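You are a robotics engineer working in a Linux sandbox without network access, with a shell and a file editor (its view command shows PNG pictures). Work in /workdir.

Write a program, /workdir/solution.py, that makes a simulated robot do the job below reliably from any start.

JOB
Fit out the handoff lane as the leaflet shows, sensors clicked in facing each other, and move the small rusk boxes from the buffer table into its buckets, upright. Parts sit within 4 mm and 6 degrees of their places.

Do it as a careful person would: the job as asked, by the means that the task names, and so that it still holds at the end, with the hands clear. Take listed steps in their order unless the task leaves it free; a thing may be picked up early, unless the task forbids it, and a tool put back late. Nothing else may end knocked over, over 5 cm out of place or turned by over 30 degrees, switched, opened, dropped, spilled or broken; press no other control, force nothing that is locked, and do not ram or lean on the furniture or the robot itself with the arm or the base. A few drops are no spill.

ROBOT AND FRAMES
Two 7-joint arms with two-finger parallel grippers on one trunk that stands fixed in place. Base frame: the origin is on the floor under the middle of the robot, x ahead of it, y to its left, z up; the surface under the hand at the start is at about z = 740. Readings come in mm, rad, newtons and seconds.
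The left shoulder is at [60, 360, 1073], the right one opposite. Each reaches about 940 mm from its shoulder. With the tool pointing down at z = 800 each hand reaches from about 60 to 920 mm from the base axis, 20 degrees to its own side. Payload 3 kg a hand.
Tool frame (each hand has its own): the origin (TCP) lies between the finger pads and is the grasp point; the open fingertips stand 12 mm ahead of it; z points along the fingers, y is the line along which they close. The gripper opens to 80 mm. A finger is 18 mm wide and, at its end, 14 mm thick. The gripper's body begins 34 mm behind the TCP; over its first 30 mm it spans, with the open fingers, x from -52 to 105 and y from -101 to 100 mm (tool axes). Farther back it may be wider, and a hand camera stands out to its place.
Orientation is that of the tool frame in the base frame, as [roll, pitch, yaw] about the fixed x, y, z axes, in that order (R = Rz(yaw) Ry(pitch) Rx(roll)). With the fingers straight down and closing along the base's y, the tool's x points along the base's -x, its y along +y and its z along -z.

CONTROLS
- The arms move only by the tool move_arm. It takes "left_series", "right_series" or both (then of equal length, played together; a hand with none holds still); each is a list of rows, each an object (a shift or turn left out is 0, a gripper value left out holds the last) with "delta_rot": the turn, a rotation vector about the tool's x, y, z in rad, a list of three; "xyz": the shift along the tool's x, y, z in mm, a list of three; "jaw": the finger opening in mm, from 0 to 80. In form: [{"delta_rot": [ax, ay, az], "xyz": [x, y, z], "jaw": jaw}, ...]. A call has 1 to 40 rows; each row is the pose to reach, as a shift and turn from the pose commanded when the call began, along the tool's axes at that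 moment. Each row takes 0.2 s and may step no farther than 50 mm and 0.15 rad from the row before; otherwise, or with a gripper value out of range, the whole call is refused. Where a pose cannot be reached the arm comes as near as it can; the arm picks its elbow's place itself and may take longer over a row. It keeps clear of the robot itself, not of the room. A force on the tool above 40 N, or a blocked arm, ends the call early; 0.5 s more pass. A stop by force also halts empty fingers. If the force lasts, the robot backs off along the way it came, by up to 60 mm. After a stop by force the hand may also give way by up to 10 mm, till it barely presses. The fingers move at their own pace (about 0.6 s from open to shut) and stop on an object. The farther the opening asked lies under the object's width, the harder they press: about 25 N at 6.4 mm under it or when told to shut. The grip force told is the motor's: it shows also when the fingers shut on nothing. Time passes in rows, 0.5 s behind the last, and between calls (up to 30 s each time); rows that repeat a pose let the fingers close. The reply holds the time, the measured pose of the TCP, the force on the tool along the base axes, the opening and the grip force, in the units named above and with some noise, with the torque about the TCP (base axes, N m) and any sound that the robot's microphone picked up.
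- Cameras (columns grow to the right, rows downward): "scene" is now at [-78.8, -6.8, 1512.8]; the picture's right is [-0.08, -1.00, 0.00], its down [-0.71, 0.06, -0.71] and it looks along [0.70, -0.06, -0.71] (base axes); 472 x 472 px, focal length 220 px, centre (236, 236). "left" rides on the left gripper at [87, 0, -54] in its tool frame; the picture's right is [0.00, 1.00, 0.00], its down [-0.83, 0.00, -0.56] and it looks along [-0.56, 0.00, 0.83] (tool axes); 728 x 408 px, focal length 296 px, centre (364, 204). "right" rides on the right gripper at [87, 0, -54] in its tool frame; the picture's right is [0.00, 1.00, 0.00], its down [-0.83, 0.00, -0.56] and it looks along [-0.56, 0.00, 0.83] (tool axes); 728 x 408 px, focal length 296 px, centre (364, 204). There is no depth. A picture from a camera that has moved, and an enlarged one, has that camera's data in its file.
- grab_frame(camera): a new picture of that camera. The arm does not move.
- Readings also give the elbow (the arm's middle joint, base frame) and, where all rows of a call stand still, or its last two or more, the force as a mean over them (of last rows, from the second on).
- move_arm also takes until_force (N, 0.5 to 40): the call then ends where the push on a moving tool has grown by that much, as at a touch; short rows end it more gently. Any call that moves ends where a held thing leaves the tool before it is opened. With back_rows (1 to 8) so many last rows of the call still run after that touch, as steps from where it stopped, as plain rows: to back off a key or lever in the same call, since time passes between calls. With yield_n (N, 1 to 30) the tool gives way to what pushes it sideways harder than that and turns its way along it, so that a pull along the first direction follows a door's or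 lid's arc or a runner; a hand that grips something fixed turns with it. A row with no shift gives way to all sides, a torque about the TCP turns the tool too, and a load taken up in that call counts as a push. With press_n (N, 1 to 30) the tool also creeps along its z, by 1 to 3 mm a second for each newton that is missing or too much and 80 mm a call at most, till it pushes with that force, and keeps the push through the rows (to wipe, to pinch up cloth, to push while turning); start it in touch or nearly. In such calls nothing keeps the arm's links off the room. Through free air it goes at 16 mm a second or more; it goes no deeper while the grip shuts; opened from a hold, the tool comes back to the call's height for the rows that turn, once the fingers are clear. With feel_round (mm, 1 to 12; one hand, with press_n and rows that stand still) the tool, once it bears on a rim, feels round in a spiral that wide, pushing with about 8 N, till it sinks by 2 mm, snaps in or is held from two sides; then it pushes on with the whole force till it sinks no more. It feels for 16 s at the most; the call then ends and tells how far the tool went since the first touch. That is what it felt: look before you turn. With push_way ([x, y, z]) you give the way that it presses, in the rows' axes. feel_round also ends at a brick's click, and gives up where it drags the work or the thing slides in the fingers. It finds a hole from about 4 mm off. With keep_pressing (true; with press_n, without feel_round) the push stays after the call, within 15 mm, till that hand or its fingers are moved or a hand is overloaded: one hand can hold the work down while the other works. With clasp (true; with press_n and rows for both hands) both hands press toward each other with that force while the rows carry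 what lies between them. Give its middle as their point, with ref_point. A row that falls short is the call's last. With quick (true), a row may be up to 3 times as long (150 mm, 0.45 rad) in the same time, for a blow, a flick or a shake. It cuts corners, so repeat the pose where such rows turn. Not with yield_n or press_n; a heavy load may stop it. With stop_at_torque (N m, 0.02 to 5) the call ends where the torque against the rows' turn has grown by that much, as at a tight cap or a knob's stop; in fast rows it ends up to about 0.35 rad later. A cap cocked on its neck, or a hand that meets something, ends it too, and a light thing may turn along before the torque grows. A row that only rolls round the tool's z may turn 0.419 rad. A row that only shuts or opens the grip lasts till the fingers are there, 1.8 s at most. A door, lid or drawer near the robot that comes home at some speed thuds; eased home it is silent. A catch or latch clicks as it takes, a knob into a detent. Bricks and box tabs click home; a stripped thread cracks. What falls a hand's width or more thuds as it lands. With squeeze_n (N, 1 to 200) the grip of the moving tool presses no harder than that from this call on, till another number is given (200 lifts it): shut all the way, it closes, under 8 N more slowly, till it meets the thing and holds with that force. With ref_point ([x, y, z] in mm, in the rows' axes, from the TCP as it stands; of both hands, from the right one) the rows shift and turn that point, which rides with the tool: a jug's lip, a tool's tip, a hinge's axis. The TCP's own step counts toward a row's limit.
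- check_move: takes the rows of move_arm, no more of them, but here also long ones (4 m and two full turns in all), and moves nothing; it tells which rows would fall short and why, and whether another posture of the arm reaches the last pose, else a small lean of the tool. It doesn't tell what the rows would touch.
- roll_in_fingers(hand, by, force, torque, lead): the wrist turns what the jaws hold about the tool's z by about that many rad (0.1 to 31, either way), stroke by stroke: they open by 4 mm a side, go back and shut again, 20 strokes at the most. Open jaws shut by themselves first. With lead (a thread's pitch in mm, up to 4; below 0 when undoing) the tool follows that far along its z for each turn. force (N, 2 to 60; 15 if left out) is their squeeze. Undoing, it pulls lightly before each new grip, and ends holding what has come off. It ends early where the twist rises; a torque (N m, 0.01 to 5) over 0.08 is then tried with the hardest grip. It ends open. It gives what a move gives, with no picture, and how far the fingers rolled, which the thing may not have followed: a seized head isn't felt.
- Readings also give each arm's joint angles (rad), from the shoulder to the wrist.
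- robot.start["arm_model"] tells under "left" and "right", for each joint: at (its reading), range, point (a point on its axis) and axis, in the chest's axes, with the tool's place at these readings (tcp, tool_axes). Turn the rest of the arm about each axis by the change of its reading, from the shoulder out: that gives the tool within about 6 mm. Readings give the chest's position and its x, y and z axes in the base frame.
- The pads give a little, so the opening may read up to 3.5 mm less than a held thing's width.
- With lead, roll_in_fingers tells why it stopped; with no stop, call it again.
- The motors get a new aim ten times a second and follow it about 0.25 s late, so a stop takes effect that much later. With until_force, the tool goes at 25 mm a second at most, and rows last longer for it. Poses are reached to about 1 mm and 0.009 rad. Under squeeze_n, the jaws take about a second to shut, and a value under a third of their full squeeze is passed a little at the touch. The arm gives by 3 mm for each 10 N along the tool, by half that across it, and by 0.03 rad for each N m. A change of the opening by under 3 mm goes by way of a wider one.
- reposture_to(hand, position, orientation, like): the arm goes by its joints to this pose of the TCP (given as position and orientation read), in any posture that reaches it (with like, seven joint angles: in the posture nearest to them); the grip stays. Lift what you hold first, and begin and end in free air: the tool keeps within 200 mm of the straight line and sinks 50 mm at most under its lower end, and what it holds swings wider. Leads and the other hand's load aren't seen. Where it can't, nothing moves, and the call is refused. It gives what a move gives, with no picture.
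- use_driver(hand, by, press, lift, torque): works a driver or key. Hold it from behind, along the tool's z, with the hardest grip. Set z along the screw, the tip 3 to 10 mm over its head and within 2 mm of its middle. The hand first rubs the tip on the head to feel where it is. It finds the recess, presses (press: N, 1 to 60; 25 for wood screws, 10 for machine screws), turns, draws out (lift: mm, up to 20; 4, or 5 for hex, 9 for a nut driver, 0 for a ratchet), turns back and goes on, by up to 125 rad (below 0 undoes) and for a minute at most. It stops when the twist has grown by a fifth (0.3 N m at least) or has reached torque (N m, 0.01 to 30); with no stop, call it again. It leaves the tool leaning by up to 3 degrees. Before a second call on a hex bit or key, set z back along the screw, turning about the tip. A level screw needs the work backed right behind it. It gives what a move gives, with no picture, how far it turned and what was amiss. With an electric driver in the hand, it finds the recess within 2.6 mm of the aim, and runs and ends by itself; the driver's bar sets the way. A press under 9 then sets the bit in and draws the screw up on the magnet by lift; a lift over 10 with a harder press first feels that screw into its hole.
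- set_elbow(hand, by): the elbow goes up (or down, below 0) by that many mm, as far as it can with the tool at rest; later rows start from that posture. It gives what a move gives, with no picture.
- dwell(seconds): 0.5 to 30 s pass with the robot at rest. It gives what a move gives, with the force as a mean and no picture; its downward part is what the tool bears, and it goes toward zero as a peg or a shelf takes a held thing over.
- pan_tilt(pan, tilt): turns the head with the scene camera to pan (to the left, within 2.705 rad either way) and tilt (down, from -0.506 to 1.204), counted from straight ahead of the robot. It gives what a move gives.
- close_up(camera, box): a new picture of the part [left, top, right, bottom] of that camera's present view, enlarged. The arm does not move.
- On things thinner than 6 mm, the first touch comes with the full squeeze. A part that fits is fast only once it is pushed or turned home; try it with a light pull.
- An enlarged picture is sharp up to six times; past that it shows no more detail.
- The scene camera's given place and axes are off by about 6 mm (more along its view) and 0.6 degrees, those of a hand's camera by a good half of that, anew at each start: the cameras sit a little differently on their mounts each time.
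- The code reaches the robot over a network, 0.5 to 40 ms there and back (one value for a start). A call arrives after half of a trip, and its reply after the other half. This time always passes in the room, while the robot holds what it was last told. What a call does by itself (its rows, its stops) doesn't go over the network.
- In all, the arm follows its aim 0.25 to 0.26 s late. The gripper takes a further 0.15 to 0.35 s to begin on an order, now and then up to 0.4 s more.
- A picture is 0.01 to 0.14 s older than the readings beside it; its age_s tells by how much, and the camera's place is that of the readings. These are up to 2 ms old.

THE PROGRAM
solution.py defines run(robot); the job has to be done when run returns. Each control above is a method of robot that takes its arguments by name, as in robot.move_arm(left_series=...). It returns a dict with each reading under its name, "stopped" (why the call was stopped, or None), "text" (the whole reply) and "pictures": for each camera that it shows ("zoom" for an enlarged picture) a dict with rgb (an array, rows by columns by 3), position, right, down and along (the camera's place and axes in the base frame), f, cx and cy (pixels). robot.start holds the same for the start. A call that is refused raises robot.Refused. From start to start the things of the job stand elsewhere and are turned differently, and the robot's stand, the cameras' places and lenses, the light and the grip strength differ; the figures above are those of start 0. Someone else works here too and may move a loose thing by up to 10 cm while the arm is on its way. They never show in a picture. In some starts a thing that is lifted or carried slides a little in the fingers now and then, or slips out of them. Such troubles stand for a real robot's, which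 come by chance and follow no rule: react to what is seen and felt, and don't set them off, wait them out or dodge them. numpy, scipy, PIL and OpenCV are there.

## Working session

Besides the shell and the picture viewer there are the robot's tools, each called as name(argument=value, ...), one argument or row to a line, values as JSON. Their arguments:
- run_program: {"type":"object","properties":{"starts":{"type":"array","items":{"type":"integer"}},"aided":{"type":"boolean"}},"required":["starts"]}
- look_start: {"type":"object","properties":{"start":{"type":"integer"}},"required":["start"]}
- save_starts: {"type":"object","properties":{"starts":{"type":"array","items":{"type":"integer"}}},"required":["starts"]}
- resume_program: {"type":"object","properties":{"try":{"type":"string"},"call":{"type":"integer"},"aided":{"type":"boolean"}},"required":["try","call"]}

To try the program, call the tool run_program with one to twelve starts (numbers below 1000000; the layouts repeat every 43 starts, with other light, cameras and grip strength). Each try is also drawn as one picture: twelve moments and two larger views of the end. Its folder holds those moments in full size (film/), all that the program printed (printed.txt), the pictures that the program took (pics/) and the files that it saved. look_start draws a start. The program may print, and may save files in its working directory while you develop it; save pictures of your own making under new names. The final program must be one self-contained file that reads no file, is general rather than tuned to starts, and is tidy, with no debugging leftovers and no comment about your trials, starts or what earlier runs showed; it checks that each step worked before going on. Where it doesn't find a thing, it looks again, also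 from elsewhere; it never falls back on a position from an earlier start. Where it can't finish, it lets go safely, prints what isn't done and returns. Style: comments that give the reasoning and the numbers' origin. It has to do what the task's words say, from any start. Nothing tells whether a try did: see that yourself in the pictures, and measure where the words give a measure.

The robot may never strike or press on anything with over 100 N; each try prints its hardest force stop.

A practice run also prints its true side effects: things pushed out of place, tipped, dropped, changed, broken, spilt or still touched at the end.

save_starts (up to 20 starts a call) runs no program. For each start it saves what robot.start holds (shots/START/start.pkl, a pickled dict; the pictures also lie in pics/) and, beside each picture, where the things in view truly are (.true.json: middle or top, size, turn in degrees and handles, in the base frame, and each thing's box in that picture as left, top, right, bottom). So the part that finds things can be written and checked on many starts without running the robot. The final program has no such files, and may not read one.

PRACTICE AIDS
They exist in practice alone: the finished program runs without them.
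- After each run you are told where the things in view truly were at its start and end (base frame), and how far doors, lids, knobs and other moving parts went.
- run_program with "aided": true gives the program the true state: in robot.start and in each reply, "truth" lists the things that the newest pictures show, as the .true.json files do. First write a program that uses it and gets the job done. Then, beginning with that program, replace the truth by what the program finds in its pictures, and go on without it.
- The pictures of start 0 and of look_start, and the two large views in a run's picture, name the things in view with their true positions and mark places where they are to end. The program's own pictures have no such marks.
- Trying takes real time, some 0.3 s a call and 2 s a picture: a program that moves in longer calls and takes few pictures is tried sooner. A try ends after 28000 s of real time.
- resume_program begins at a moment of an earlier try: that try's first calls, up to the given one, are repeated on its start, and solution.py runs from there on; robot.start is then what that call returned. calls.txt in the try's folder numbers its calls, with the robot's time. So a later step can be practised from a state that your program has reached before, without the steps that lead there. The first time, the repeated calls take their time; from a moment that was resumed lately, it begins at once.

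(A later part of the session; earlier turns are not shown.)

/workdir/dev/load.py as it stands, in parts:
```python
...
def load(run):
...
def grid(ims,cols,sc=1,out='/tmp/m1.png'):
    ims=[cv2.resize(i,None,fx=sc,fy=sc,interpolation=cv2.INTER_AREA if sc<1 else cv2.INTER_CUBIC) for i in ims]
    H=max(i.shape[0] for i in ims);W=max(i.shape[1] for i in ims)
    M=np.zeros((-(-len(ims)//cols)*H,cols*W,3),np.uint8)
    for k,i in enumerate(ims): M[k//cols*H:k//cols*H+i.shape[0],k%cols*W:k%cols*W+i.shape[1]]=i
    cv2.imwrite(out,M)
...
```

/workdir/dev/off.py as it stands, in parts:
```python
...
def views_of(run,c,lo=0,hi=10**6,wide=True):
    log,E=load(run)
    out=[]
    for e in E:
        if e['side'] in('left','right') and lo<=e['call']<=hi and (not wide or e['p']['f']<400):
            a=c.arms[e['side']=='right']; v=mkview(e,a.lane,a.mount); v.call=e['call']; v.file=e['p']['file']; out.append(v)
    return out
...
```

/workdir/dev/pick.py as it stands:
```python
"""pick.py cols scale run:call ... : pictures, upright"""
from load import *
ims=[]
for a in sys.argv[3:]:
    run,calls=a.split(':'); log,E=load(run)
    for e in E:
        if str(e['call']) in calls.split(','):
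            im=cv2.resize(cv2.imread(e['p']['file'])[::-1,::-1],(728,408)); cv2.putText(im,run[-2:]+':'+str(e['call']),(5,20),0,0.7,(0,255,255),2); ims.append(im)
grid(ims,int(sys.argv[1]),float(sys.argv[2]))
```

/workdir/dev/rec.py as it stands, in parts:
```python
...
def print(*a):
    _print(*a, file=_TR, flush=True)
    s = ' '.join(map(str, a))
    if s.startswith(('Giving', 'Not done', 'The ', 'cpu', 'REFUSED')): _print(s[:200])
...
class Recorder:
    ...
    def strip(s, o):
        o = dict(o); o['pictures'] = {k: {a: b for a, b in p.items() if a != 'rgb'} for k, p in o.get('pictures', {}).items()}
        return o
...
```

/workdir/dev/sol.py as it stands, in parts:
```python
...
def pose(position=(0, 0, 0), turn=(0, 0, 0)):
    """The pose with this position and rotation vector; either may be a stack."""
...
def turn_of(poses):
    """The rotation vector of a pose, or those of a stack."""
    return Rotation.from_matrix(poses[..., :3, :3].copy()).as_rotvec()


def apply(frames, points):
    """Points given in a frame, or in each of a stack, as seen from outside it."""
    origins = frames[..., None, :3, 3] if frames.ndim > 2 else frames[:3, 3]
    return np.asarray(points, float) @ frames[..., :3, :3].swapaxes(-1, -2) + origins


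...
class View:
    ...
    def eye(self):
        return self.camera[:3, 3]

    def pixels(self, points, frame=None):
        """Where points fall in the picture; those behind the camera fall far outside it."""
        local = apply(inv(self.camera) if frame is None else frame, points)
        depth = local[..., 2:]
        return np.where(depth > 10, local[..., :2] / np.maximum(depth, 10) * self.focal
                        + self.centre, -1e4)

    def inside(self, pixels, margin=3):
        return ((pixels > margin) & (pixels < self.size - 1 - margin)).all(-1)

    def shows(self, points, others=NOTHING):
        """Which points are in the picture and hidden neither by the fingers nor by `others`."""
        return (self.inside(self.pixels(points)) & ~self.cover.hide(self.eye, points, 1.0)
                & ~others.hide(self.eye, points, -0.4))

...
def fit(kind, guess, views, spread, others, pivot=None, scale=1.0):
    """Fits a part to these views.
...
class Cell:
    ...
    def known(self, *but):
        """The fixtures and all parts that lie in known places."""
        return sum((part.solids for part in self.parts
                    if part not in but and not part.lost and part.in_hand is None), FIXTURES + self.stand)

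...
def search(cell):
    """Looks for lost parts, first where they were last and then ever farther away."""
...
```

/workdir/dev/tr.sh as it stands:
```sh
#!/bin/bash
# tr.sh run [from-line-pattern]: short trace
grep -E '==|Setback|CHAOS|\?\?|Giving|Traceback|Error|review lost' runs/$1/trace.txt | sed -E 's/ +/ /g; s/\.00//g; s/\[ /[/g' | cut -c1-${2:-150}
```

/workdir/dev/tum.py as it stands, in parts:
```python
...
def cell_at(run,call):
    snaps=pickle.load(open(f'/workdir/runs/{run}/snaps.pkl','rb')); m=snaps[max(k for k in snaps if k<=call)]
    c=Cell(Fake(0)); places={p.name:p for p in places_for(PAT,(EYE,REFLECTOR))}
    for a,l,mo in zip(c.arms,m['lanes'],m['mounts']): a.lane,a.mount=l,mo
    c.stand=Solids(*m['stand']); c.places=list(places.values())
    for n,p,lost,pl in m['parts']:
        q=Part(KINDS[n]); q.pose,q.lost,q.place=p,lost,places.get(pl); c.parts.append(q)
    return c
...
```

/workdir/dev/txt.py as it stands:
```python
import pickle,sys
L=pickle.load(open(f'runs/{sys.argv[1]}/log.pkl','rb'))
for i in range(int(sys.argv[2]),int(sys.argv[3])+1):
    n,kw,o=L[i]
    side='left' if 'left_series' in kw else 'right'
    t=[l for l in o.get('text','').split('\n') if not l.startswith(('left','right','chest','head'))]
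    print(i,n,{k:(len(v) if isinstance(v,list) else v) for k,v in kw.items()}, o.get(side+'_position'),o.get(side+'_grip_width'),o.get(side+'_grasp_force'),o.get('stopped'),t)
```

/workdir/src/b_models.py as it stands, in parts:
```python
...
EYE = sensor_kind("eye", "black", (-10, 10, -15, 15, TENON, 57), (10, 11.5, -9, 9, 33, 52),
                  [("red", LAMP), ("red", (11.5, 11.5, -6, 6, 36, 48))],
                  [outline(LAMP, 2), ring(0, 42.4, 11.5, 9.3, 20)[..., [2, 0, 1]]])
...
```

View /workdir/runs/019_start86/film.png

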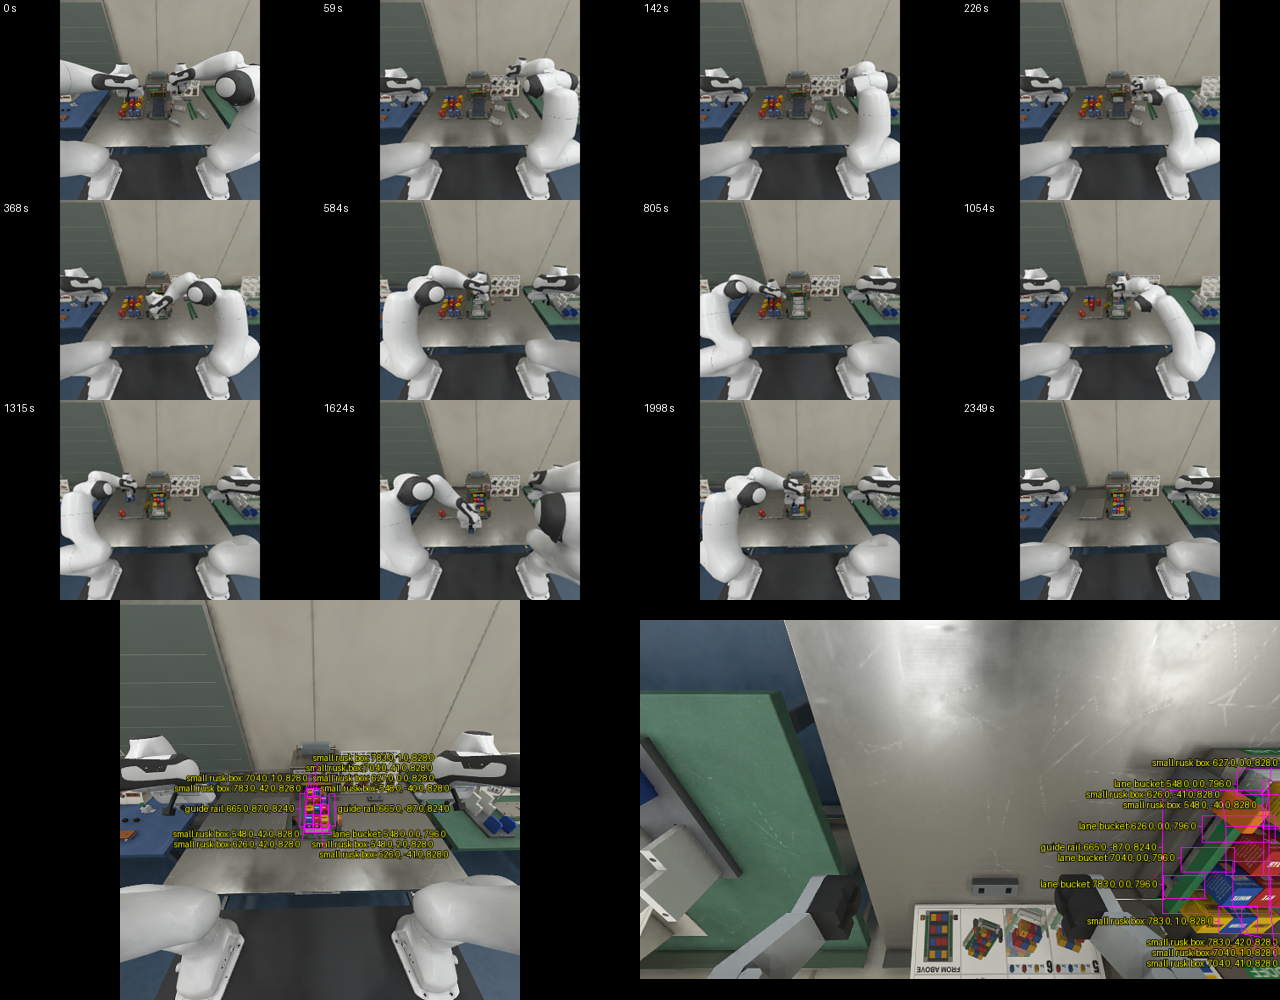

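```bash
cd /workdir && grep -n -B1 -E "Setback|No spare" runs/019_start{86,92,89}/trace.txt | grep -v '^--' | paste - - | grep -v "CHAOS" | sed -E 's/ +/ /g; s/runs.019_start//g; s/.trace.txt//g' | cut -c1-260 | head -40
```

```text
86-8- [73] review lost bucket [-102.00 -510.00 756.00]	86:9:Setback: a part is not where it was
86-37- [123] {'until_force': 15.0} err [-0.30 0.50 0.00] F [-0.10 0.40 -2.20] jaw 3.1 z 759.9	86:38:Setback: the bucket has slipped out
86-82- [204] {'squeeze_n': 200} err [ 0.10 0.10 0.10] F [ 0.70 -0.20 0.70] jaw 15.5 	86:83:Setback: the rail has slipped out
86-146- [328] {'until_force': 15.0} err [ 0.10 -0.60 0.30] F [-0.20 -1.30 0.10] jaw 21.5 z 775.5	86:147:Setback: the eye has slipped out
86-414- [758] {'until_force': 15.0} err [-0.10 0.00 0.20] F [ 0.00 0.30 -0.10] jaw 39.3 z 827.0	86:415:Setback: no free way for the left hand
86-432- [797] {} err [-2.32 -0.58 -1.42] F [ 0.50 0.30 -0.10] jaw 10.8 ['heard: thud', 'stopped in row 18 (right hand): the held thing left the tool; the commanded pose is now the measured one'] z 837.4	86:433:Setback: the right arm fell short (stopped in row 
86-434- [798] ELBOW raise_elbow right [ 0.37 0.56 0.59 1.83 -0.15 1.35 -2.76] -> [ 0.53 0.51 0.41 1.83 -0.06 1.34 -2.83] moved [-0.50 -0.50 0.60] 	86:435:No spare spot reached: the blue box has slipped out
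86-483- [875] {'until_force': 20.0} err [ 0.00 0.50 0.10] F [-0.50 -0.90 0.10] jaw 39.2 z 819.6	86:484:Setback: the blue box does not go in
86-519- [941] {'until_force': 20.0} err [-1.00 -0.10 -0.01] F [-0.40 0.00 0.30] jaw 39.5 z 820.0	86:520:Setback: the blue box does not go in
86-556- [1005] {'until_force': 20.0} err [-0.50 0.10 -0.10] F [ 0.30 -0.10 -0.50] jaw 39.2 z 819.7	86:557:Setback: the blue box does not go in
92-192- [371] {} err [ 1.07 -0.92 -0.20] F [ 0.40 0.20 0.30] jaw 5.3 ['stopped in row 26 (left hand): the held thing left the tool; the commanded pose is now the measured one'] z 869.1	92:193:Setback: the left arm fell short (stopped in row 26 (left hand): the
92:194:No spare spot reached: the blue box has slipped out	92-214- [445] {} err [-0.40 0.70 -0.60] F [-1.00 0.00 -0.50] jaw 7.7 ['stopped in row 2 (left hand): the held thing left the tool; the commanded pose is now the measured one'] z 850.5
92:215:Setback: the left arm fell short (stopped in row 2 (left hand): the held thing left the tool; the commanded pose is now the measured one)	92:216:No spare spot reached: the blue box has slipped out
89-92- [227] ELBOW raise_elbow left [ 0.23 0.84 0.60 1.84 -1.13 0.65 -1.32] -> [ 0.66 0.72 0.12 1.89 -0.65 0.42 -1.56] moved [-0.00 -0.10 -0.50] 	89:93:No spare spot reached: the rail has slipped out
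```

```bash
cd /workdir && dev/tr.sh 019_start86 130 | grep -v "?? search" | tail -42
```

```text
 [549] ?? red box at [-20 253 818] up [-0 0 1]
[549] == left box of row 2 left red box from [-20 253 780] to [39 42 791] cost 0.4 w 40 lean 0 [0 0 65]
[566] == middle box of row 2 left red box from [42 245 780] to [39 0 791] cost 2.6 w 48 lean 0 [0 0 75]
[583] == right box of row 3 left red box from [42 322 780] to [-39 -42 791] cost 0.7 w 40 lean 0 [0 0 65]
[602] == left box of row 3 left yellow box from [42 392 780] to [-39 42 791] cost 0.2 w 40 lean 0 [0 0 65]
[609] CHAOS drop yellow box [24 314 935]
Setback: the yellow box has slipped out
 [626] ?? yellow box at [20 300 818] up [-0 0 1]
[626] == left box of row 3 left yellow box from [20 300 781] to [-39 42 791] cost 0.3 w 40 lean 0 [0 0 65]
[644] == middle box of row 3 left blue box from [118 329 780] to [-39 0 791] cost 2.6 w 48 lean 0 [0 0 75]
[651] CHAOS drop blue box [13 109 977]
Setback: the blue box has slipped out
 [668] ?? blue box at [-36 135 783] up [0.03 0.76 -0.65]
[668] == middle box of row 3 left blue box from [112 396 780] to [-39 0 791] cost 2.6 w 48 lean 0 [0 0 75]
[675] CHAOS drop blue box [108 385 957]
Setback: the blue box has slipped out
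 [692] ?? blue box at [104 369 818] up [-0 0 1]
[692] == middle box of row 3 left blue box from [104 369 780] to [-39 0 791] cost 3.1 w 48 lean 7 [0 0 75]
[709] == right box of row 4 left yellow box from [34 167 756] to [-263 43 760] cost 18.5 w 48 lean 44 [0 -23 61]
[729] == right box of row 4 right yellow box from [-264 42 760] to [-117 -42 791] cost 7.3 w 48 lean 45 [0 -17 75]
[750] == left box of row 4 left blue box from [-38 107 807] to [-317 97 764] cost 11.0 w 40 lean 18 [-10 0 56]
Setback: no free way for the left hand
 [786] ?? blue box at [-289 71 765] up [-1 -0 -0]
[786] == left box of row 4 right blue box from [-252 71 765] to [-290 70 740] cost 7.4 w 40 lean 45 [-5 0 61]
Setback: the right arm fell short (stopped in row 18 (right hand): the held thing left the tool; the commanded pose is now the mea
 [815] ?? blue box at [-309 151 760] up [-0.32 0.95 0.01]
[815] == left box of row 4 right blue box from [-297 116 760] to [-290 70 740] cost 7.3 w 48 lean 45 [0 -6 56]
[833] == left box of row 4 right blue box from [-290 70 740] to [-117 42 791] cost 0.6 w 40 lean 7 [0 0 65]
Setback: the blue box does not go in
 [898] ?? blue box at [-289 71 778] up [-0 0 1]
[898] == left box of row 4 left blue box from [-289 71 740] to [-117 42 791] cost 2.3 w 40 lean 22 [-10 0 69]
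Setback: the blue box does not go in
 [966] ?? blue box at [-291 70 778] up [-0 -0 1]
[966] == left box of row 4 right blue box from [-291 70 740] to [-117 42 791] cost 2.0 w 40 lean 23 [10 0 69]
Setback: the blue box does not go in
 [1028] ?? blue box at [-290 70 778] up [-0 0 1]
[1028] == left box of row 4 right blue box from [-290 70 740] to [-117 42 791] cost 2.4 w 40 lean 15 [14 0 69]
[1045] == middle box of row 4 left red box from [-132 396 780] to [-117 0 791] cost 3.0 w 48 lean 8 [0 0 75]
[1053] CHAOS drop red box [-131 382 956]
Setback: the red box has slipped out
 [1070] ?? red box at [-130 386 818] up [-0 0 1]
[1070] == middle box of row 4 left red box from [-130 386 780] to [-117 0 791] cost 4.5 w 48 lean 7 [0 0 75]
```

```bash
cd /workdir && sed -n '402,416p;426,433p;452,484p' runs/019_start86/trace.txt | sed -E 's/ +/ /g; s/\[ /[/g' | cut -c1-210; sed -n '557,580p' runs/019_start86/trace.txt | sed -E 's/ +/ /g; s/\[ /[/g' | cut -c1-170
```

```text
 [736] {'squeeze_n': 18.0} err [-0.10 0.10 0.00] F [-0.30 -0.10 0.80] jaw 46.7 
 [737] {'until_force': 15.0} err [0.20 -0.80 0.00] F [-0.50 0.10 -0.70] jaw 46.7 z 780.0
 [741] fit hand yellow box ev 0.96 [0.61 -0.20 -0.35] [1.25 13.70 -1.55]
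 [741] fit hand yellow box ev 0.91 [0.81 -0.21 -0.51] [0.95 4.85 -1.02]
 [744] trim 2 [-0.16 0.42 -0.27] [-3.76 -0.78 -2.91]
 [745] {'until_force': 10.0} err [0.10 -0.20 1.03] F [-0.60 -0.40 2.80] jaw 47.1 z 791.0
 [747] {'until_force': 15.0} err [0.45 -0.00 0.00] F [0.30 1.00 -0.20] jaw 57.1 
 [750] fit yellow box ev 0.74 [-0.21 1.03 0.56] [1.08 1.30 1.62]
[750] == left box of row 4 left blue box from [-38.00 107.00 807.00] to [-317.00 97.00 764.00] cost 11.0 w 40 lean 18 [-10.00 0.00 56.00]
 [754] fit blue box ev 0.89 [-0.04 -0.12 -0.15] [-0.48 0.32 3.92]
 [756] {'until_force': 5.0} err [1.10 -0.88 -0.77] F [0.00 0.20 -0.40] jaw 64.2 
 [757] {'squeeze_n': 18.0} err [-0.60 0.20 -0.80] F [0.30 0.20 -0.80] jaw 39.3 
 [758] {'until_force': 15.0} err [-0.10 0.00 0.20] F [0.00 0.30 -0.10] jaw 39.3 z 827.0
Setback: no free way for the left hand
 [763] {'until_force': 5.0} err [0.50 -0.40 15.96] F [0.20 0.20 0.30] jaw 39.3 ['stopped in row 29 (left hand): touch'] z 765.0
 [788] ELBOW raise_elbow right [-0.90 -0.54 0.53 2.55 0.29 1.09 -0.58] -> [-0.74 -0.50 0.38 2.56 0.20 1.07 -0.51] moved [-0.10 -0.20 -0.30] 
 [790] fit blue box ev 0.88 [-0.32 -0.35 -0.37] [0.02 -0.01 -1.27]
 [792] {'until_force': 5.0} err [1.13 1.05 -0.37] F [-0.40 -0.30 0.80] jaw 64.0 
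 [793] {'squeeze_n': 18.0} err [-0.10 0.10 0.10] F [0.60 0.80 0.30] jaw 38.9 
 [794] {'until_force': 15.0} err [-0.60 -0.70 0.20] F [0.00 0.00 0.00] jaw 38.9 z 784.5
 [795] ELBOW raise_elbow right [0.24 0.70 0.87 2.32 -1.87 1.11 -0.64] -> [0.85 0.49 0.25 2.30 -1.70 0.78 -0.56] moved [0.00 0.50 0.30] 
 [797] {} err [-2.32 -0.58 -1.42] F [0.50 0.30 -0.10] jaw 10.8 ['heard: thud', 'stopped in row 18 (right hand): the held thing left the tool; the commanded pose is now the measured one'] z 837.4
Setback: the right arm fell short (stopped in row 18 (right hand): the held thing left the tool; the commanded pose is now the measured one)
 [833] fit blue box ev 0.93 [0.11 0.44 0.21] [1.57 -0.81 0.68]
[833] == left box of row 4 right blue box from [-290.00 70.00 740.00] to [-117.00 42.00 791.00] cost 0.6 w 40 lean 7 [0.00 0.00 65.00]
 [834] ELBOW raise_elbow right [-0.23 0.68 0.98 2.26 0.41 0.61 -2.05] -> [0.21 0.46 0.54 2.22 0.84 0.78 -2.33] moved [0.10 0.10 0.30] 
 [836] fit blue box ev 0.91 [0.62 -0.45 -0.51] [0.61 -0.59 6.36]
 [838] {'until_force': 5.0} err [-0.78 -0.05 0.16] F [-0.70 -0.10 0.50] jaw 64.9 
 [839] {'squeeze_n': 18.0} err [0.10 0.20 0.10] F [-0.40 0.60 0.20] jaw 39.2 
 [840] {'until_force': 15.0} err [0.10 -0.50 0.50] F [0.10 -0.10 -0.20] jaw 39.2 z 760.2
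 [844] fit hand blue box ev 0.80 [1.24 0.50 -0.80] [-6.85 129.11 2.74]
 [844] fit hand blue box ev 0.81 [0.68 0.47 -0.37] [-8.05 138.64 2.53]
 [846] trim 1 [-0.23 0.22 -0.60] [4.23 -0.42 -0.47]
 [847] {'until_force': 10.0} err [0.40 -1.70 13.10] F [0.50 -0.20 0.60] jaw 39.2 ['stopped in row 8 (right hand): touch'] z 803.1
 [848] {'until_force': 20.0} err [-0.00 -0.40 -0.50] F [0.00 0.10 0.20] jaw 39.2 z 818.9
 [851] fit hand blue box ev 0.91 [-0.38 0.02 0.46] [0.39 4.87 -0.99]
 [851] fit hand blue box ev 0.93 [-0.36 -0.00 0.42] [-0.57 4.26 -1.09]
 [853] trim 1 [0.13 0.44 -0.05] [2.67 4.45 0.51]
 [854] {'until_force': 10.0} err [-0.30 -1.70 12.45] F [-0.50 -2.60 1.70] jaw 39.2 ['stopped in row 9 (right hand): touch'] z 802.4
 [855] {'until_force': 20.0} err [0.30 0.60 0.10] F [-0.20 0.00 -0.40] jaw 39.2 z 820.0
 [858] fit hand blue box ev 0.91 [0.00 -0.01 -0.01] [-0.03 -0.34 -1.12]
 [858] fit hand blue box ev 0.94 [0.04 -0.01 -0.04] [-0.76 -0.81 -1.22]
 [860] trim 1 [0.15 -0.39 -0.24] [3.89 4.11 1.64]
 [861] {'until_force': 10.0} err [0.70 -1.50 11.86] F [0.80 -0.40 0.40] jaw 39.2 ['stopped in row 9 (right hand): touch'] z 801.9
 [862] {'until_force': 20.0} err [-0.50 1.50 0.00] F [0.10 0.10 -0.90] jaw 39.2 z 819.8
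 [865] fit hand blue box ev 0.92 [-0.00 -0.01 -0.02] [-0.15 0.06 0.05]
 [865] fit hand blue box ev 0.95 [0.01 0.00 -0.01] [-0.90 -0.17 -1.17]
 [867] trim 1 [-0.15 -0.36 -0.02] [2.86 4.18 1.59]
 [868] {'until_force': 10.0} err [0.20 -0.70 11.78] F [-0.40 -1.20 1.10] jaw 39.2 ['stopped in row 9 (right hand): touch'] z 801.8
 [869] {'until_force': 20.0} err [-0.30 0.70 -0.10] F [-0.10 0.00 -0.10] jaw 39.2 z 819.9
 [872] fit hand blue box ev 0.92 [-0.02 -0.00 0.03] [-0.45 0.34 -0.93]
 [872] fit hand blue box ev 0.95 [-0.01 -0.01 0.04] [-0.64 -0.35 -0.35]
 [873] trim 0 [0.07 -0.04 -0.46] [0.29 -3.47 3.71]
 [874] {'until_force': 10.0} err [0.30 -1.00 12.14] F [-0.40 -0.70 0.90] jaw 39.2 ['stopped in row 9 (right hand): touch'] z 802.1
 [875] {'until_force': 20.0} err [0.00 0.50 0.10] F [-0.50 -0.90 0.10] jaw 39.2 z 819.6
Setback: the blue box does not go in
Setback: the blue box does not go in
 [1009] {'until_force': 5.0} err [-0.20 0.60 15.29] F [1.00 0.10 0.10] jaw 39.2 ['stopped in row 29 (right hand): touch'] z 740.3
 [1011] {'until_force': 15.0} err [1.04 0.06 0.50] F [-0.90 -0.70 -0.40] jaw 62.9 
[1013] ?? search -290 70 ['blue box']
 [1024] fit eye ev 0.64 [0.13 -0.14 0.02] [0.05 -0.15 10.09]
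 [1028] examined blue box [-290.00 70.00 778.00] [-0.00 0.00 1.00]
 [1028] ?? blue box at [-290.00 70.00 778.00] up [-0.00 0.00 1.00]
[1028] == left box of row 4 right blue box from [-290.00 70.00 740.00] to [-117.00 42.00 791.00] cost 2.4 w 40 lean 15 [14.00 0.00 69.00]
 [1030] fit blue box ev 0.86 [0.33 0.24 -0.36] [0.20 -0.23 3.58]
 [1032] {'until_force': 5.0} err [-0.25 0.25 -0.06] F [1.00 0.20 -0.30] jaw 64.1 
 [1033] {'squeeze_n': 18.0} err [0.10 0.10 0.10] F [0.80 -0.20 0.10] jaw 39.3 
 [1034] {'until_force': 15.0} err [0.20 -0.30 0.20] F [0.40 0.70 -0.40] jaw 39.3 z 760.0
 [1038] fit hand blue box ev 0.92 [0.26 0.26 -0.20] [-4.89 -2.44 0.88]
 [1038] fit hand blue box ev 0.90 [0.22 0.22 -0.22] [-5.22 -1.85 0.95]
 [1039] trim 0 [-0.15 -0.33 0.27] [-3.96 0.27 -0.46]
 [1040] {'until_force': 10.0} err [0.70 -0.00 1.37] F [-0.90 0.10 3.30] jaw 39.3 z 791.4
 [1042] {'until_force': 15.0} err [0.40 0.24 -0.50] F [0.50 -0.60 -0.30] jaw 57.0 
 [1045] fit blue box ev 0.90 [0.70 0.01 0.07] [2.75 -4.72 0.77]
[1045] == middle box of row 4 left red box from [-132.00 396.00 780.00] to [-117.00 0.00 791.00] cost 3.0 w 48 lean 8 [0.00 0.00 75.00]
 [1048] fit red box ev 0.94 [0.29 -0.24 -0.20] [-0.82 -0.45 -0.32]
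 [1050] {'until_force': 5.0} err [0.56 -0.08 -0.54] F [-1.10 0.60 -0.10] jaw 72.1 
 [1051] {'squeeze_n': 18.0} err [-0.00 -0.10 0.20] F [-0.00 -0.70 0.80] jaw 46.9 
 [1052] {'until_force': 15.0} err [-0.40 -0.40 -0.50] F [-0.80 -1.00 -0.70] jaw 46.6 z 799.5
[1053] CHAOS drop red box [-131.00 382.00 956.00]
```

```bash
cd /workdir && sed -n '490,556p' runs/019_start86/trace.txt | grep -E "10.0|==" | sed -E 's/ +/ /g; s/\[ /[/g' | cut -c1-150; python dev/pick.py 2 0.8 019_start86:750,851,1045,1038; python dev/txt.py 019_start86 847 847 | cut -c1-900
```

```text
[898] == left box of row 4 left blue box from [-289.00 71.00 740.00] to [-117.00 42.00 791.00] cost 2.3 w 40 lean 22 [-10.00 0.00 69.00]
 [911] {'until_force': 10.0} err [0.20 -0.70 8.50] F [0.90 1.10 1.70] jaw 39.5 ['stopped in row 10 (left hand): touch'] z 798.5
 [919] {'until_force': 10.0} err [0.90 -0.50 8.85] F [0.20 -3.50 0.20] jaw 39.5 ['stopped in row 10 (left hand): touch'] z 798.8
 [926] {'until_force': 10.0} err [0.50 -0.40 7.86] F [0.70 -0.50 1.10] jaw 39.5 ['stopped in row 10 (left hand): touch'] z 797.9
 [933] {'until_force': 10.0} err [0.00 0.20 8.43] F [0.90 1.70 2.00] jaw 39.5 ['stopped in row 10 (left hand): touch'] z 798.4
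 [940] {'until_force': 10.0} err [1.10 -0.60 8.43] F [0.30 -0.00 0.40] jaw 39.5 ['stopped in row 10 (left hand): touch'] z 798.4
[966] == left box of row 4 right blue box from [-291.00 70.00 740.00] to [-117.00 42.00 791.00] cost 2.0 w 40 lean 23 [10.00 0.00 69.00]
 [978] {'until_force': 10.0} err [0.40 0.40 7.97] F [-0.90 0.10 0.70] jaw 39.2 ['stopped in row 10 (right hand): touch'] z 797.9
 [984] {'until_force': 10.0} err [0.40 -1.10 8.37] F [-0.50 -4.70 1.20] jaw 39.2 ['stopped in row 10 (right hand): touch'] z 798.4
 [990] {'until_force': 10.0} err [0.30 0.40 7.61] F [-0.10 -0.80 1.40] jaw 39.2 ['stopped in row 11 (right hand): touch'] z 797.6
 [997] {'until_force': 10.0} err [0.30 0.60 7.47] F [0.70 0.80 1.80] jaw 39.2 ['stopped in row 10 (right hand): touch'] z 797.5
 [1004] {'until_force': 10.0} err [0.00 0.20 7.39] F [1.30 0.40 -0.80] jaw 39.2 ['stopped in row 10 (right hand): touch'] z 797.4
847 move_arm {'right_series': 11, 'until_force': 10.0} [549.0, 40.3, 867.6] 39.2 15.0 stopped in row 8 (right hand): the force on the tool changed by as much as was asked; the commanded pose now lies on the row's line, as far along as the tool got ['time: 1826.5', "stopped in row 8 (right hand): the force on the tool changed by as much as was asked; the commanded pose now lies on the row's line, as far along as the tool got"]
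```

View /tmp/m1.png

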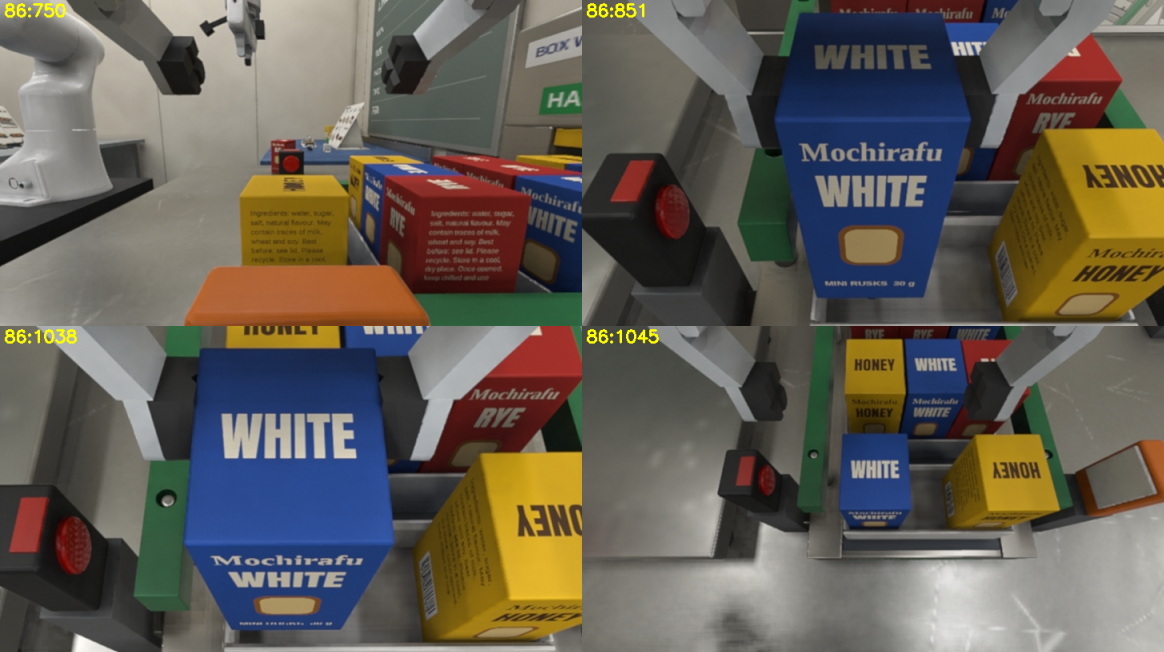

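```bash
cd /workdir && python - <<'EOF'
import pickle,numpy as np
np.set_printoptions(suppress=True,precision=2,linewidth=200)
L=pickle.load(open('runs/019_start86/log.pkl','rb'))
for c in (847,854,861,868,874,911,919,926,933,940,978,984,990,997,1004,1040):
    n,kw,o=L[c]; s='left' if 'left_series' in kw else 'right'; p=L[c-1][2]
    print(c,s,p[s+'_position'],o[s+'_position'],o[s+'_orientation'],'F0',p[s+'_contact_force'],'F',o[s+'_contact_force'],'M',o[s+'_moment'],o[s+'_grasp_force'],'%.1f'%(o['time']-p['time']))
print(np.array([r['xyz'] for r in L[847][1]['right_series']]))
EOF
python dev/pick.py 2 0.9 019_start86:872,909,976,1038
```

```text
847 right [548.6, 39.5, 878.9] [549.0, 40.3, 867.6] [3.141, -0.002, 3.14] F0 [0.1, -0.9, -1.5] F [0.5, -0.2, 0.6] M [0.04, 0.0, -0.03] 15.0 2.1
854 right [548.9, 41.3, 879.9] [548.6, 42.1, 867.4] [-3.14, -0.004, 3.14] F0 [1.0, 0.3, -0.9] F [-0.5, -2.6, 1.7] M [0.01, 0.05, 0.06] 15.3 2.2
861 right [548.9, 37.4, 879.7] [549.6, 38.4, 866.8] [3.141, -0.002, 3.14] F0 [-0.1, 0.0, -0.8] F [0.8, -0.4, 0.4] M [0.02, 0.0, -0.02] 15.7 2.3
868 right [550.1, 39.0, 879.9] [550.3, 40.8, 866.7] [3.134, -0.003, 3.142] F0 [-0.5, -0.9, 0.2] F [-0.4, -1.2, 1.1] M [0.02, 0.02, 0.01] 15.9 2.3
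874 right [546.8, 39.5, 879.5] [547.1, 41.0, 867.1] [-3.14, 0.007, -3.138] F0 [0.5, -1.5, 0.1] F [-0.4, -0.7, 0.9] M [0.01, 0.03, 0.03] 15.5 2.3
911 left [558.5, 39.6, 883.7] [558.7, 41.4, 867.1] [3.136, -0.395, 3.137] F0 [1.1, -1.1, -0.6] F [0.9, 1.1, 1.7] M [0.08, -0.01, 0.0] 14.9 2.6
919 left [557.0, 40.0, 883.1] [557.9, 42.0, 867.5] [3.14, -0.386, 3.138] F0 [0.0, -0.1, -0.7] F [0.2, -3.5, 0.2] M [-0.12, 0.07, -0.05] 15.5 2.5
926 left [558.4, 37.1, 883.6] [558.9, 39.2, 866.5] [3.127, -0.393, -3.138] F0 [0.1, -0.5, -0.7] F [0.7, -0.5, 1.1] M [0.06, -0.01, -0.03] 15.5 2.5
933 left [559.1, 39.2, 883.6] [559.1, 41.9, 867.1] [3.136, -0.393, -3.141] F0 [0.0, -0.4, -0.7] F [0.9, 1.7, 2.0] M [0.04, 0.0, -0.02] 15.5 2.6
940 left [556.2, 38.9, 883.7] [557.3, 40.8, 867.1] [3.137, -0.391, 3.142] F0 [-0.8, 0.0, -1.1] F [0.3, 0.0, 0.4] M [0.04, -0.06, -0.03] 15.7 2.5
978 right [558.2, 38.9, 884.6] [558.6, 41.8, 867.4] [-3.138, -0.391, 3.134] F0 [0.4, -0.9, -1.3] F [-0.9, 0.1, 0.7] M [0.05, 0.0, 0.04] 17.9 2.6
984 right [558.1, 41.1, 883.6] [558.5, 42.5, 867.8] [-3.128, -0.392, 3.138] F0 [-0.4, -0.5, -0.7] F [-0.5, -4.7, 1.2] M [-0.11, 0.01, 0.05] 17.1 2.4
990 right [558.4, 38.0, 884.0] [558.7, 40.9, 867.0] [3.142, -0.393, -3.141] F0 [-0.2, 0.6, 0.0] F [-0.1, -0.8, 1.4] M [0.07, -0.05, -0.03] 17.3 2.7
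997 right [559.7, 38.6, 884.3] [560.0, 41.7, 866.9] [3.141, -0.393, 3.141] F0 [-0.4, -0.2, -0.8] F [0.7, 0.8, 1.8] M [-0.01, -0.02, 0.0] 18.3 2.5
1004 right [557.4, 39.6, 884.1] [557.4, 42.3, 866.7] [-3.129, -0.4, 3.14] F0 [-0.8, 0.4, 0.0] F [1.3, 0.4, -0.8] M [0.0, -0.05, 0.01] 17.2 2.6
1040 right [562.2, 39.5, 884.1] [562.9, 42.0, 860.2] [-3.136, -0.267, 3.14] F0 [-0.2, -0.2, -0.5] F [-0.9, 0.1, 3.3] M [0.02, 0.05, 0.01] 16.1 2.8
[[-0.   -0.    1.5 ]
 [-0.01 -0.    3.  ]
 [-0.01 -0.    4.5 ]
 [-0.01 -0.    6.  ]
 [-0.02  0.2   9.  ]
 [-0.02  0.93 12.5 ]
 [-0.03  1.66 16.  ]
 [-0.03  2.38 19.5 ]
 [-0.04  2.49 22.4 ]
 [-0.04  2.49 23.4 ]
 [-0.04  2.49 24.4 ]]
```

View /tmp/m1.png

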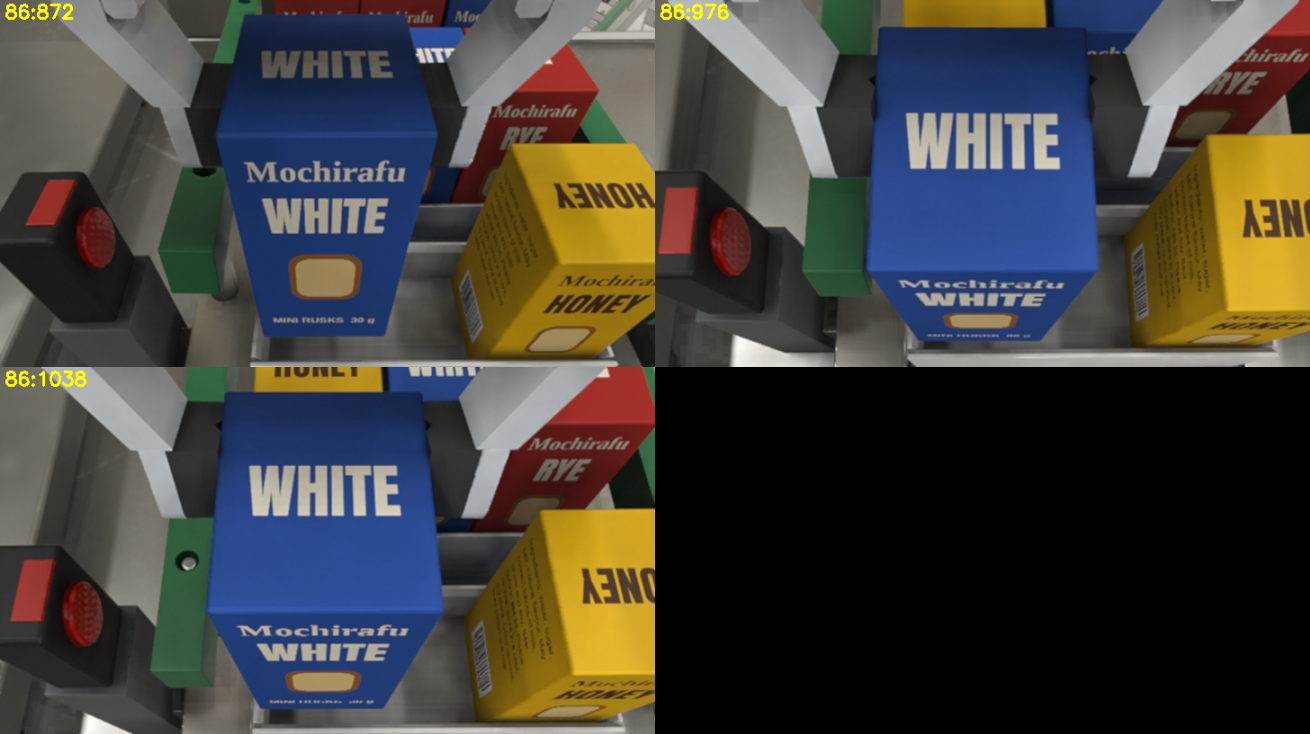

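```bash
cd /workdir/dev && grep -n "def " off.py load.py && cat > t12.py <<'EOF'
from t6 import *
run='019_start86'
c=cell_at(run,833)
B=[p for p in c.parts if p.place and p.place.name=='bucket 4'][0]; Yb=[p for p in c.parts if p.place and p.place.name=='right box of row 4'][0]; E=[p for p in c.parts if p.kind is EYE][0]
np.set_printoptions(suppress=True,precision=1,linewidth=200)
for lo,hi in ((844,844),(872,872),(905,910),(935,939),(974,977),(1000,1003),(1038,1038),(1045,1045)):
    V=views_of(run,c,lo,hi)
    if not V: continue
    out=[]
    for p in (B,Yb,E):
        f=fit(p.kind,p.pose,V[:1],(2,2,2,.02,.02,.02),c.known(p)); out.append('%s %.2f %s %s'%(p.kind.name,f.evidence,apply(f.pose,p.kind.middle)-p.middle,turn_of(f.pose@inv(p.pose))*1e3))
    print(lo,*out)
EOF
python t12.py; grep -n "" ../runs/019_start86/calls.txt | sed -n '846,850p'; ls ../runs/019_start86/film | head -20
```

```text
off.py:4:    def __init__(s,st): s.start=pickle.load(open(f'/workdir/shots/{st}/start.pkl','rb'))
off.py:7:def cell_of(run):
off.py:15:def simulate(c,verbose=True):
off.py:31:def views_of(run,c,lo=0,hi=10**6,wide=True):
off.py:38:def show(kind,at,V,n=6,k=4,half=50,others=NOTHING):
load.py:4:def load(run):
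load.py:14:def tool_of(r,side): return pose(r[side+'_position'],Rotation.from_euler('xyz',r[side+'_orientation']).as_rotvec())
load.py:15:def mkview(e,lane,mount=CAMERA):
load.py:20:def draw(v,pts,col=(0,255,0),im=None,k=1,r=1):
load.py:25:def grid(ims,cols,sc=1,out='/tmp/m1.png'):
load.py:31:def truth(start):
load.py:36:def calib(E):
load.py:42:    def ff(views): return lambda x:[inv(v.tool@CAMERA@pose(x[4:7],x[7:10]))@pose(x[:3],Z*x[3]) for v in views]
1045 bucket 0.46 [ 0.2  3.5 -0.2] [-0.9 34.2 -1.9] yellow box 0.80 [-0.2  1.6  0.2] [-1.6 -3.7  5.2] eye 0.69 [ 0.1 -0.1  0.1] [3.4 0.4 4.7]
846:846 1824.4 s move_arm
847:847 1826.5 s move_arm
848:848 1828.3 s move_arm
849:849 1829.2 s move_arm
850:850 1830.6 s move_arm
00_0s.png
01_59s.png
02_142s.png
03_226s.png
04_368s.png
05_584s.png
06_805s.png
07_1054s.png
08_1315s.png
09_1624s.png
10_1998s.png
11_2349s.png
```

```bash
cd /workdir/dev && sed -n 31,37p off.py; sed -i 's/views_of(run,c,lo,hi)/views_of(run,c,lo,hi,False)/' t12.py; python t12.py
```

```text
def views_of(run,c,lo=0,hi=10**6,wide=True):
    log,E=load(run)
    out=[]
    for e in E:
        if e['side'] in('left','right') and lo<=e['call']<=hi and (not wide or e['p']['f']<400):
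            a=c.arms[e['side']=='right']; v=mkview(e,a.lane,a.mount); v.call=e['call']; v.file=e['p']['file']; out.append(v)
    return out
844 bucket 0.33 [ 1.4  0.5 -1.1] [ 0.1 19.6  0.1] yellow box 0.82 [0.1 1.8 0.1] [-0.6 -3.8 -1.6] eye 0.75 [0.2 0.3 0.4] [ 3.6 -1.4  7.4]
872 bucket 0.21 [0.3 0.5 0.4] [-3.7 -1.8  6.5] yellow box 0.81 [0.6 1.6 0.3] [ 0.2  6.5 -6.6] eye 0.74 [0.4 0.2 0.7] [ 2.6 -2.3  7. ]
905 bucket 0.41 [-0.3  0.8 -0.2] [ 0.1 -2.9  1.7] yellow box 0.84 [-0.1  2.  -0.2] [0.1 3.6 0.8] eye 0.81 [0.3 0.6 0.1] [-1.3  4.2  5.5]
935 bucket 0.42 [0.1 0.2 0.4] [-1.3 -1.3 -0.7] yellow box 0.87 [0.3 1.7 0.1] [-0.4  0.6 -2.2] eye 0.83 [0.6 0.3 0.2] [-1.2  3.1  6.1]
974 bucket 0.34 [ 0.1  0.3 -0.3] [ 0.4 -2.7  2. ] yellow box 0.79 [ 0.2  1.6 -0.3] [-0.7 -1.7  2.6] eye 0.76 [ 0.4  0.1 -0.1] [0.5 1.7 6.3]
1000 bucket 0.37 [ 0.5  0.2 -0.2] [ 1.5 -1.5 -5.9] yellow box 0.80 [ 0.4  1.6 -0.3] [-0.8 -2.2 -3.7] eye 0.74 [ 0.3  0.1 -0. ] [0.4 2.4 5.4]
1038 bucket 0.23 [-4.7  0.5 -1.8] [-7.6  4.3 13.6] yellow box 0.80 [ 0.   1.6 -0.3] [-0.7  0.1  1.3] eye 0.76 [ 0.2  0.2 -0. ] [1.2 2.  5.8]
1045 bucket 0.46 [ 0.2  3.5 -0.2] [-0.9 34.2 -1.9] yellow box 0.80 [-0.2  1.6  0.2] [-1.6 -3.7  5.2] eye 0.69 [ 0.1 -0.1  0.1] [3.4 0.4 4.7]
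```

```bash
cd /workdir/dev && cat > t13.py <<'EOF'
from t6 import *
run='019_start86'
c=cell_at(run,833); ims=[]
P=np.array([[-117,41,795.]])
for v in views_of(run,c,760,1036):
    px=v.pixels(P)[0]
    if v.inside(px,40) and v.eye[2]-795>0.8*norm((v.eye-P[0])[:2]) and v.shows(P)[0]:
        x,y=px.astype(int); im=v.rgb[max(y-45,0):y+45,max(x-60,0):x+60].astype(np.uint8); im=cv2.resize(im,(360,270),interpolation=cv2.INTER_CUBIC); cv2.putText(im,str(v.call),(5,20),0,.6,(255,255,0),2); ims.append(im)
print(len(ims)); grid(ims[::max(1,len(ims)//9)][:9],3)
EOF
python t13.py
```

```text
17
```

View /tmp/m1.png

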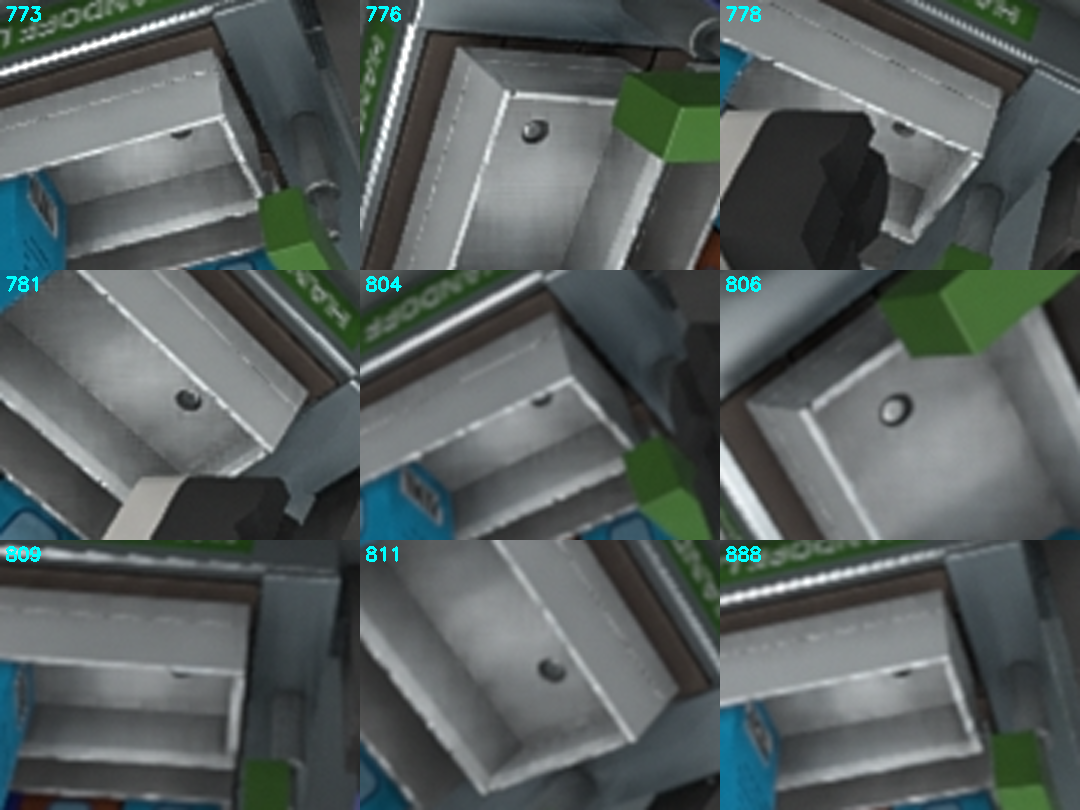

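```bash
cd /workdir && python - <<'EOF'
import glob,re
n=0
for f in sorted(glob.glob('runs/01[6-9]_*/trace.txt')):
    cur=''
    for l in open(f):
        if '==' in l: cur=re.sub(r' +',' ',l.strip()).replace('.00','')
        m=re.search(r"until_force': 10.0}.*z ([\d.]+)$",l)
        if m and 'box of row' in cur and '791]' in cur:
            n+=1
            if float(m.group(1))>793.5 and '019_start86' not in f: print(f[5:16],cur[:32],cur[cur.index('cost'):],re.sub(r' +',' ',l[l.index('err'):].strip())[:130])
print(n)
EOF
```

```text
018_start44 [604] == middle box of row 1 lef cost 6.3 w 40 lean 7 [ 14 0 75] err [-0.60 0.60 -0.04] F [ 0.00 0.90 -0.80] jaw 35.0 z 805.9
018_start45 [392] == middle box of row 1 rig cost 6.1 w 40 lean 8 [-10 0 72] err [ 0.30 -0.10 2.26] F [-5.10 -1.40 6.50] jaw 37.3 z 811.2
018_start47 [529] == middle box of row 1 lef cost 7.0 w 40 lean 22 [ 10 0 75] err [-0.30 -0.20 3.66] F [-5.20 1.10 5.80] jaw 38.2 z 812.6
018_start47 [529] == middle box of row 1 lef cost 7.0 w 40 lean 22 [ 10 0 75] err [-0.20 0.80 -0.11] F [ 0.50 -0.60 -0.20] jaw 38.2 z 805.9
018_start47 [641] == middle box of row 2 lef cost 2.8 w 48 lean 0 [ 0 0 75] err [ 0.30 -0.00 76.53] F [ 0.10 -0.20 1.20] jaw 46.2 ['stopped in row 7 (left hand): touch'] z 866.5
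018_start47 [729] == middle box of row 3 rig cost 2.8 w 48 lean 8 [ 0 0 75] err [ 0.90 0.10 74.64] F [ 0.40 -0.90 -0.60] jaw 46.3 ['stopped in row 7 (right hand): touch'] z 864.6
018_start47 [729] == middle box of row 3 rig cost 2.8 w 48 lean 8 [ 0 0 75] err [ 0.40 -0.00 76.92] F [ 0.20 -0.70 1.20] jaw 46.3 ['stopped in row 7 (right hand): touch'] z 866.9
018_start47 [729] == middle box of row 3 rig cost 2.8 w 48 lean 8 [ 0 0 75] err [-0.70 0.80 74.61] F [ 0.30 -0.80 -0.50] jaw 46.3 ['stopped in row 7 (right hand): touch'] z 864.6
018_start50 [591] == middle box of row 1 lef cost 7.2 w 40 lean 23 [ 10 0 75] err [-0.80 0.60 0.57] F [ 0.10 0.40 -0.50] jaw 39.0 z 806.6
018_start50 [752] == middle box of row 2 lef cost 3.7 w 48 lean 8 [ 0 0 75] err [ 1.00 1.50 75.94] F [-0.40 0.60 0.50] jaw 46.8 ['stopped in row 7 (left hand): touch'] z 865.9
018_start50 [752] == middle box of row 2 lef cost 3.7 w 48 lean 8 [ 0 0 75] err [-0.30 -1.10 75.86] F [-0.30 -0.00 0.80] jaw 46.8 ['stopped in row 8 (left hand): touch'] z 865.9
018_start50 [935] == middle box of row 4 rig cost 2.6 w 48 lean 0 [ 0 0 75] err [ 0.80 0.40 76.19] F [ 0.20 -0.30 1.50] jaw 46.5 ['stopped in row 7 (right hand): touch'] z 866.2
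018_start53 [351] == right box of row 1 left cost 6.2 w 40 lean 30 [-24 0 72] err [-0.00 -0.20 18.54] F [ 0.80 0.80 0.00] jaw 38.6 ['stopped in row 8 (left hand): touch'] z 808.8
018_start53 [351] == right box of row 1 left cost 6.2 w 40 lean 30 [-24 0 72] err [ 0.20 1.30 20.91] F [-0.20 1.00 0.00] jaw 38.6 ['stopped in row 7 (left hand): touch'] z 811.0
018_start53 [351] == right box of row 1 left cost 6.2 w 40 lean 30 [-24 0 72] err [-0.10 2.50 22.29] F [-0.10 -0.50 0.30] jaw 38.6 ['stopped in row 7 (left hand): touch'] z 812.5
018_start53 [351] == right box of row 1 left cost 6.2 w 40 lean 30 [-24 0 72] err [-0.40 2.70 25.19] F [-2.90 -0.90 2.40] jaw 38.6 ['stopped in row 6 (left hand): touch'] z 815.2
018_start53 [351] == right box of row 1 left cost 6.2 w 40 lean 30 [-24 0 72] err [-0.10 2.50 24.46] F [ 0.00 0.00 1.50] jaw 38.6 ['stopped in row 6 (left hand): touch'] z 814.5
018_start53 [506] == middle box of row 1 rig cost 6.4 w 40 lean 15 [-5 0 75] err [-0.10 0.40 0.04] F [ 0.00 0.30 0.00] jaw 38.5 z 806.0
019_start89 [410] == middle box of row 1 lef cost 6.1 w 40 lean 0 [-14 0 75] err [ 0.90 -0.00 0.63] F [ 0.10 -0.40 -0.60] jaw 38.9 z 804.6
019_start92 [345] == middle box of row 1 lef cost 7.4 w 40 lean 8 [ 14 0 75] err [-0.40 0.00 0.15] F [-0.50 -0.20 -0.30] jaw 39.1 z 804.1
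019_start94 [371] == middle box of row 1 rig cost 6.2 w 40 lean 7 [-10 0 72] err [-0.50 -0.70 -0.02] F [ 0.20 -0.40 0.30] jaw 39.1 z 807.0
019_start94 [424] == middle box of row 2 lef cost 3.4 w 48 lean 0 [ 0 0 75] err [-0.80 -0.40 75.52] F [ 0.40 -0.30 -0.50] jaw 47.0 ['stopped in row 6 (left hand): touch'] z 865.5
019_start94 [424] == middle box of row 2 lef cost 3.4 w 48 lean 0 [ 0 0 75] err [ 0.10 -0.00 75.97] F [ 0.90 -1.10 2.50] jaw 47.0 ['stopped in row 7 (left hand): touch'] z 866.0
019_start94 [424] == middle box of row 2 lef cost 3.4 w 48 lean 0 [ 0 0 75] err [ 0.90 -0.30 77.24] F [ 0.20 0.10 1.50] jaw 47.0 ['stopped in row 6 (left hand): touch'] z 867.2
134
```

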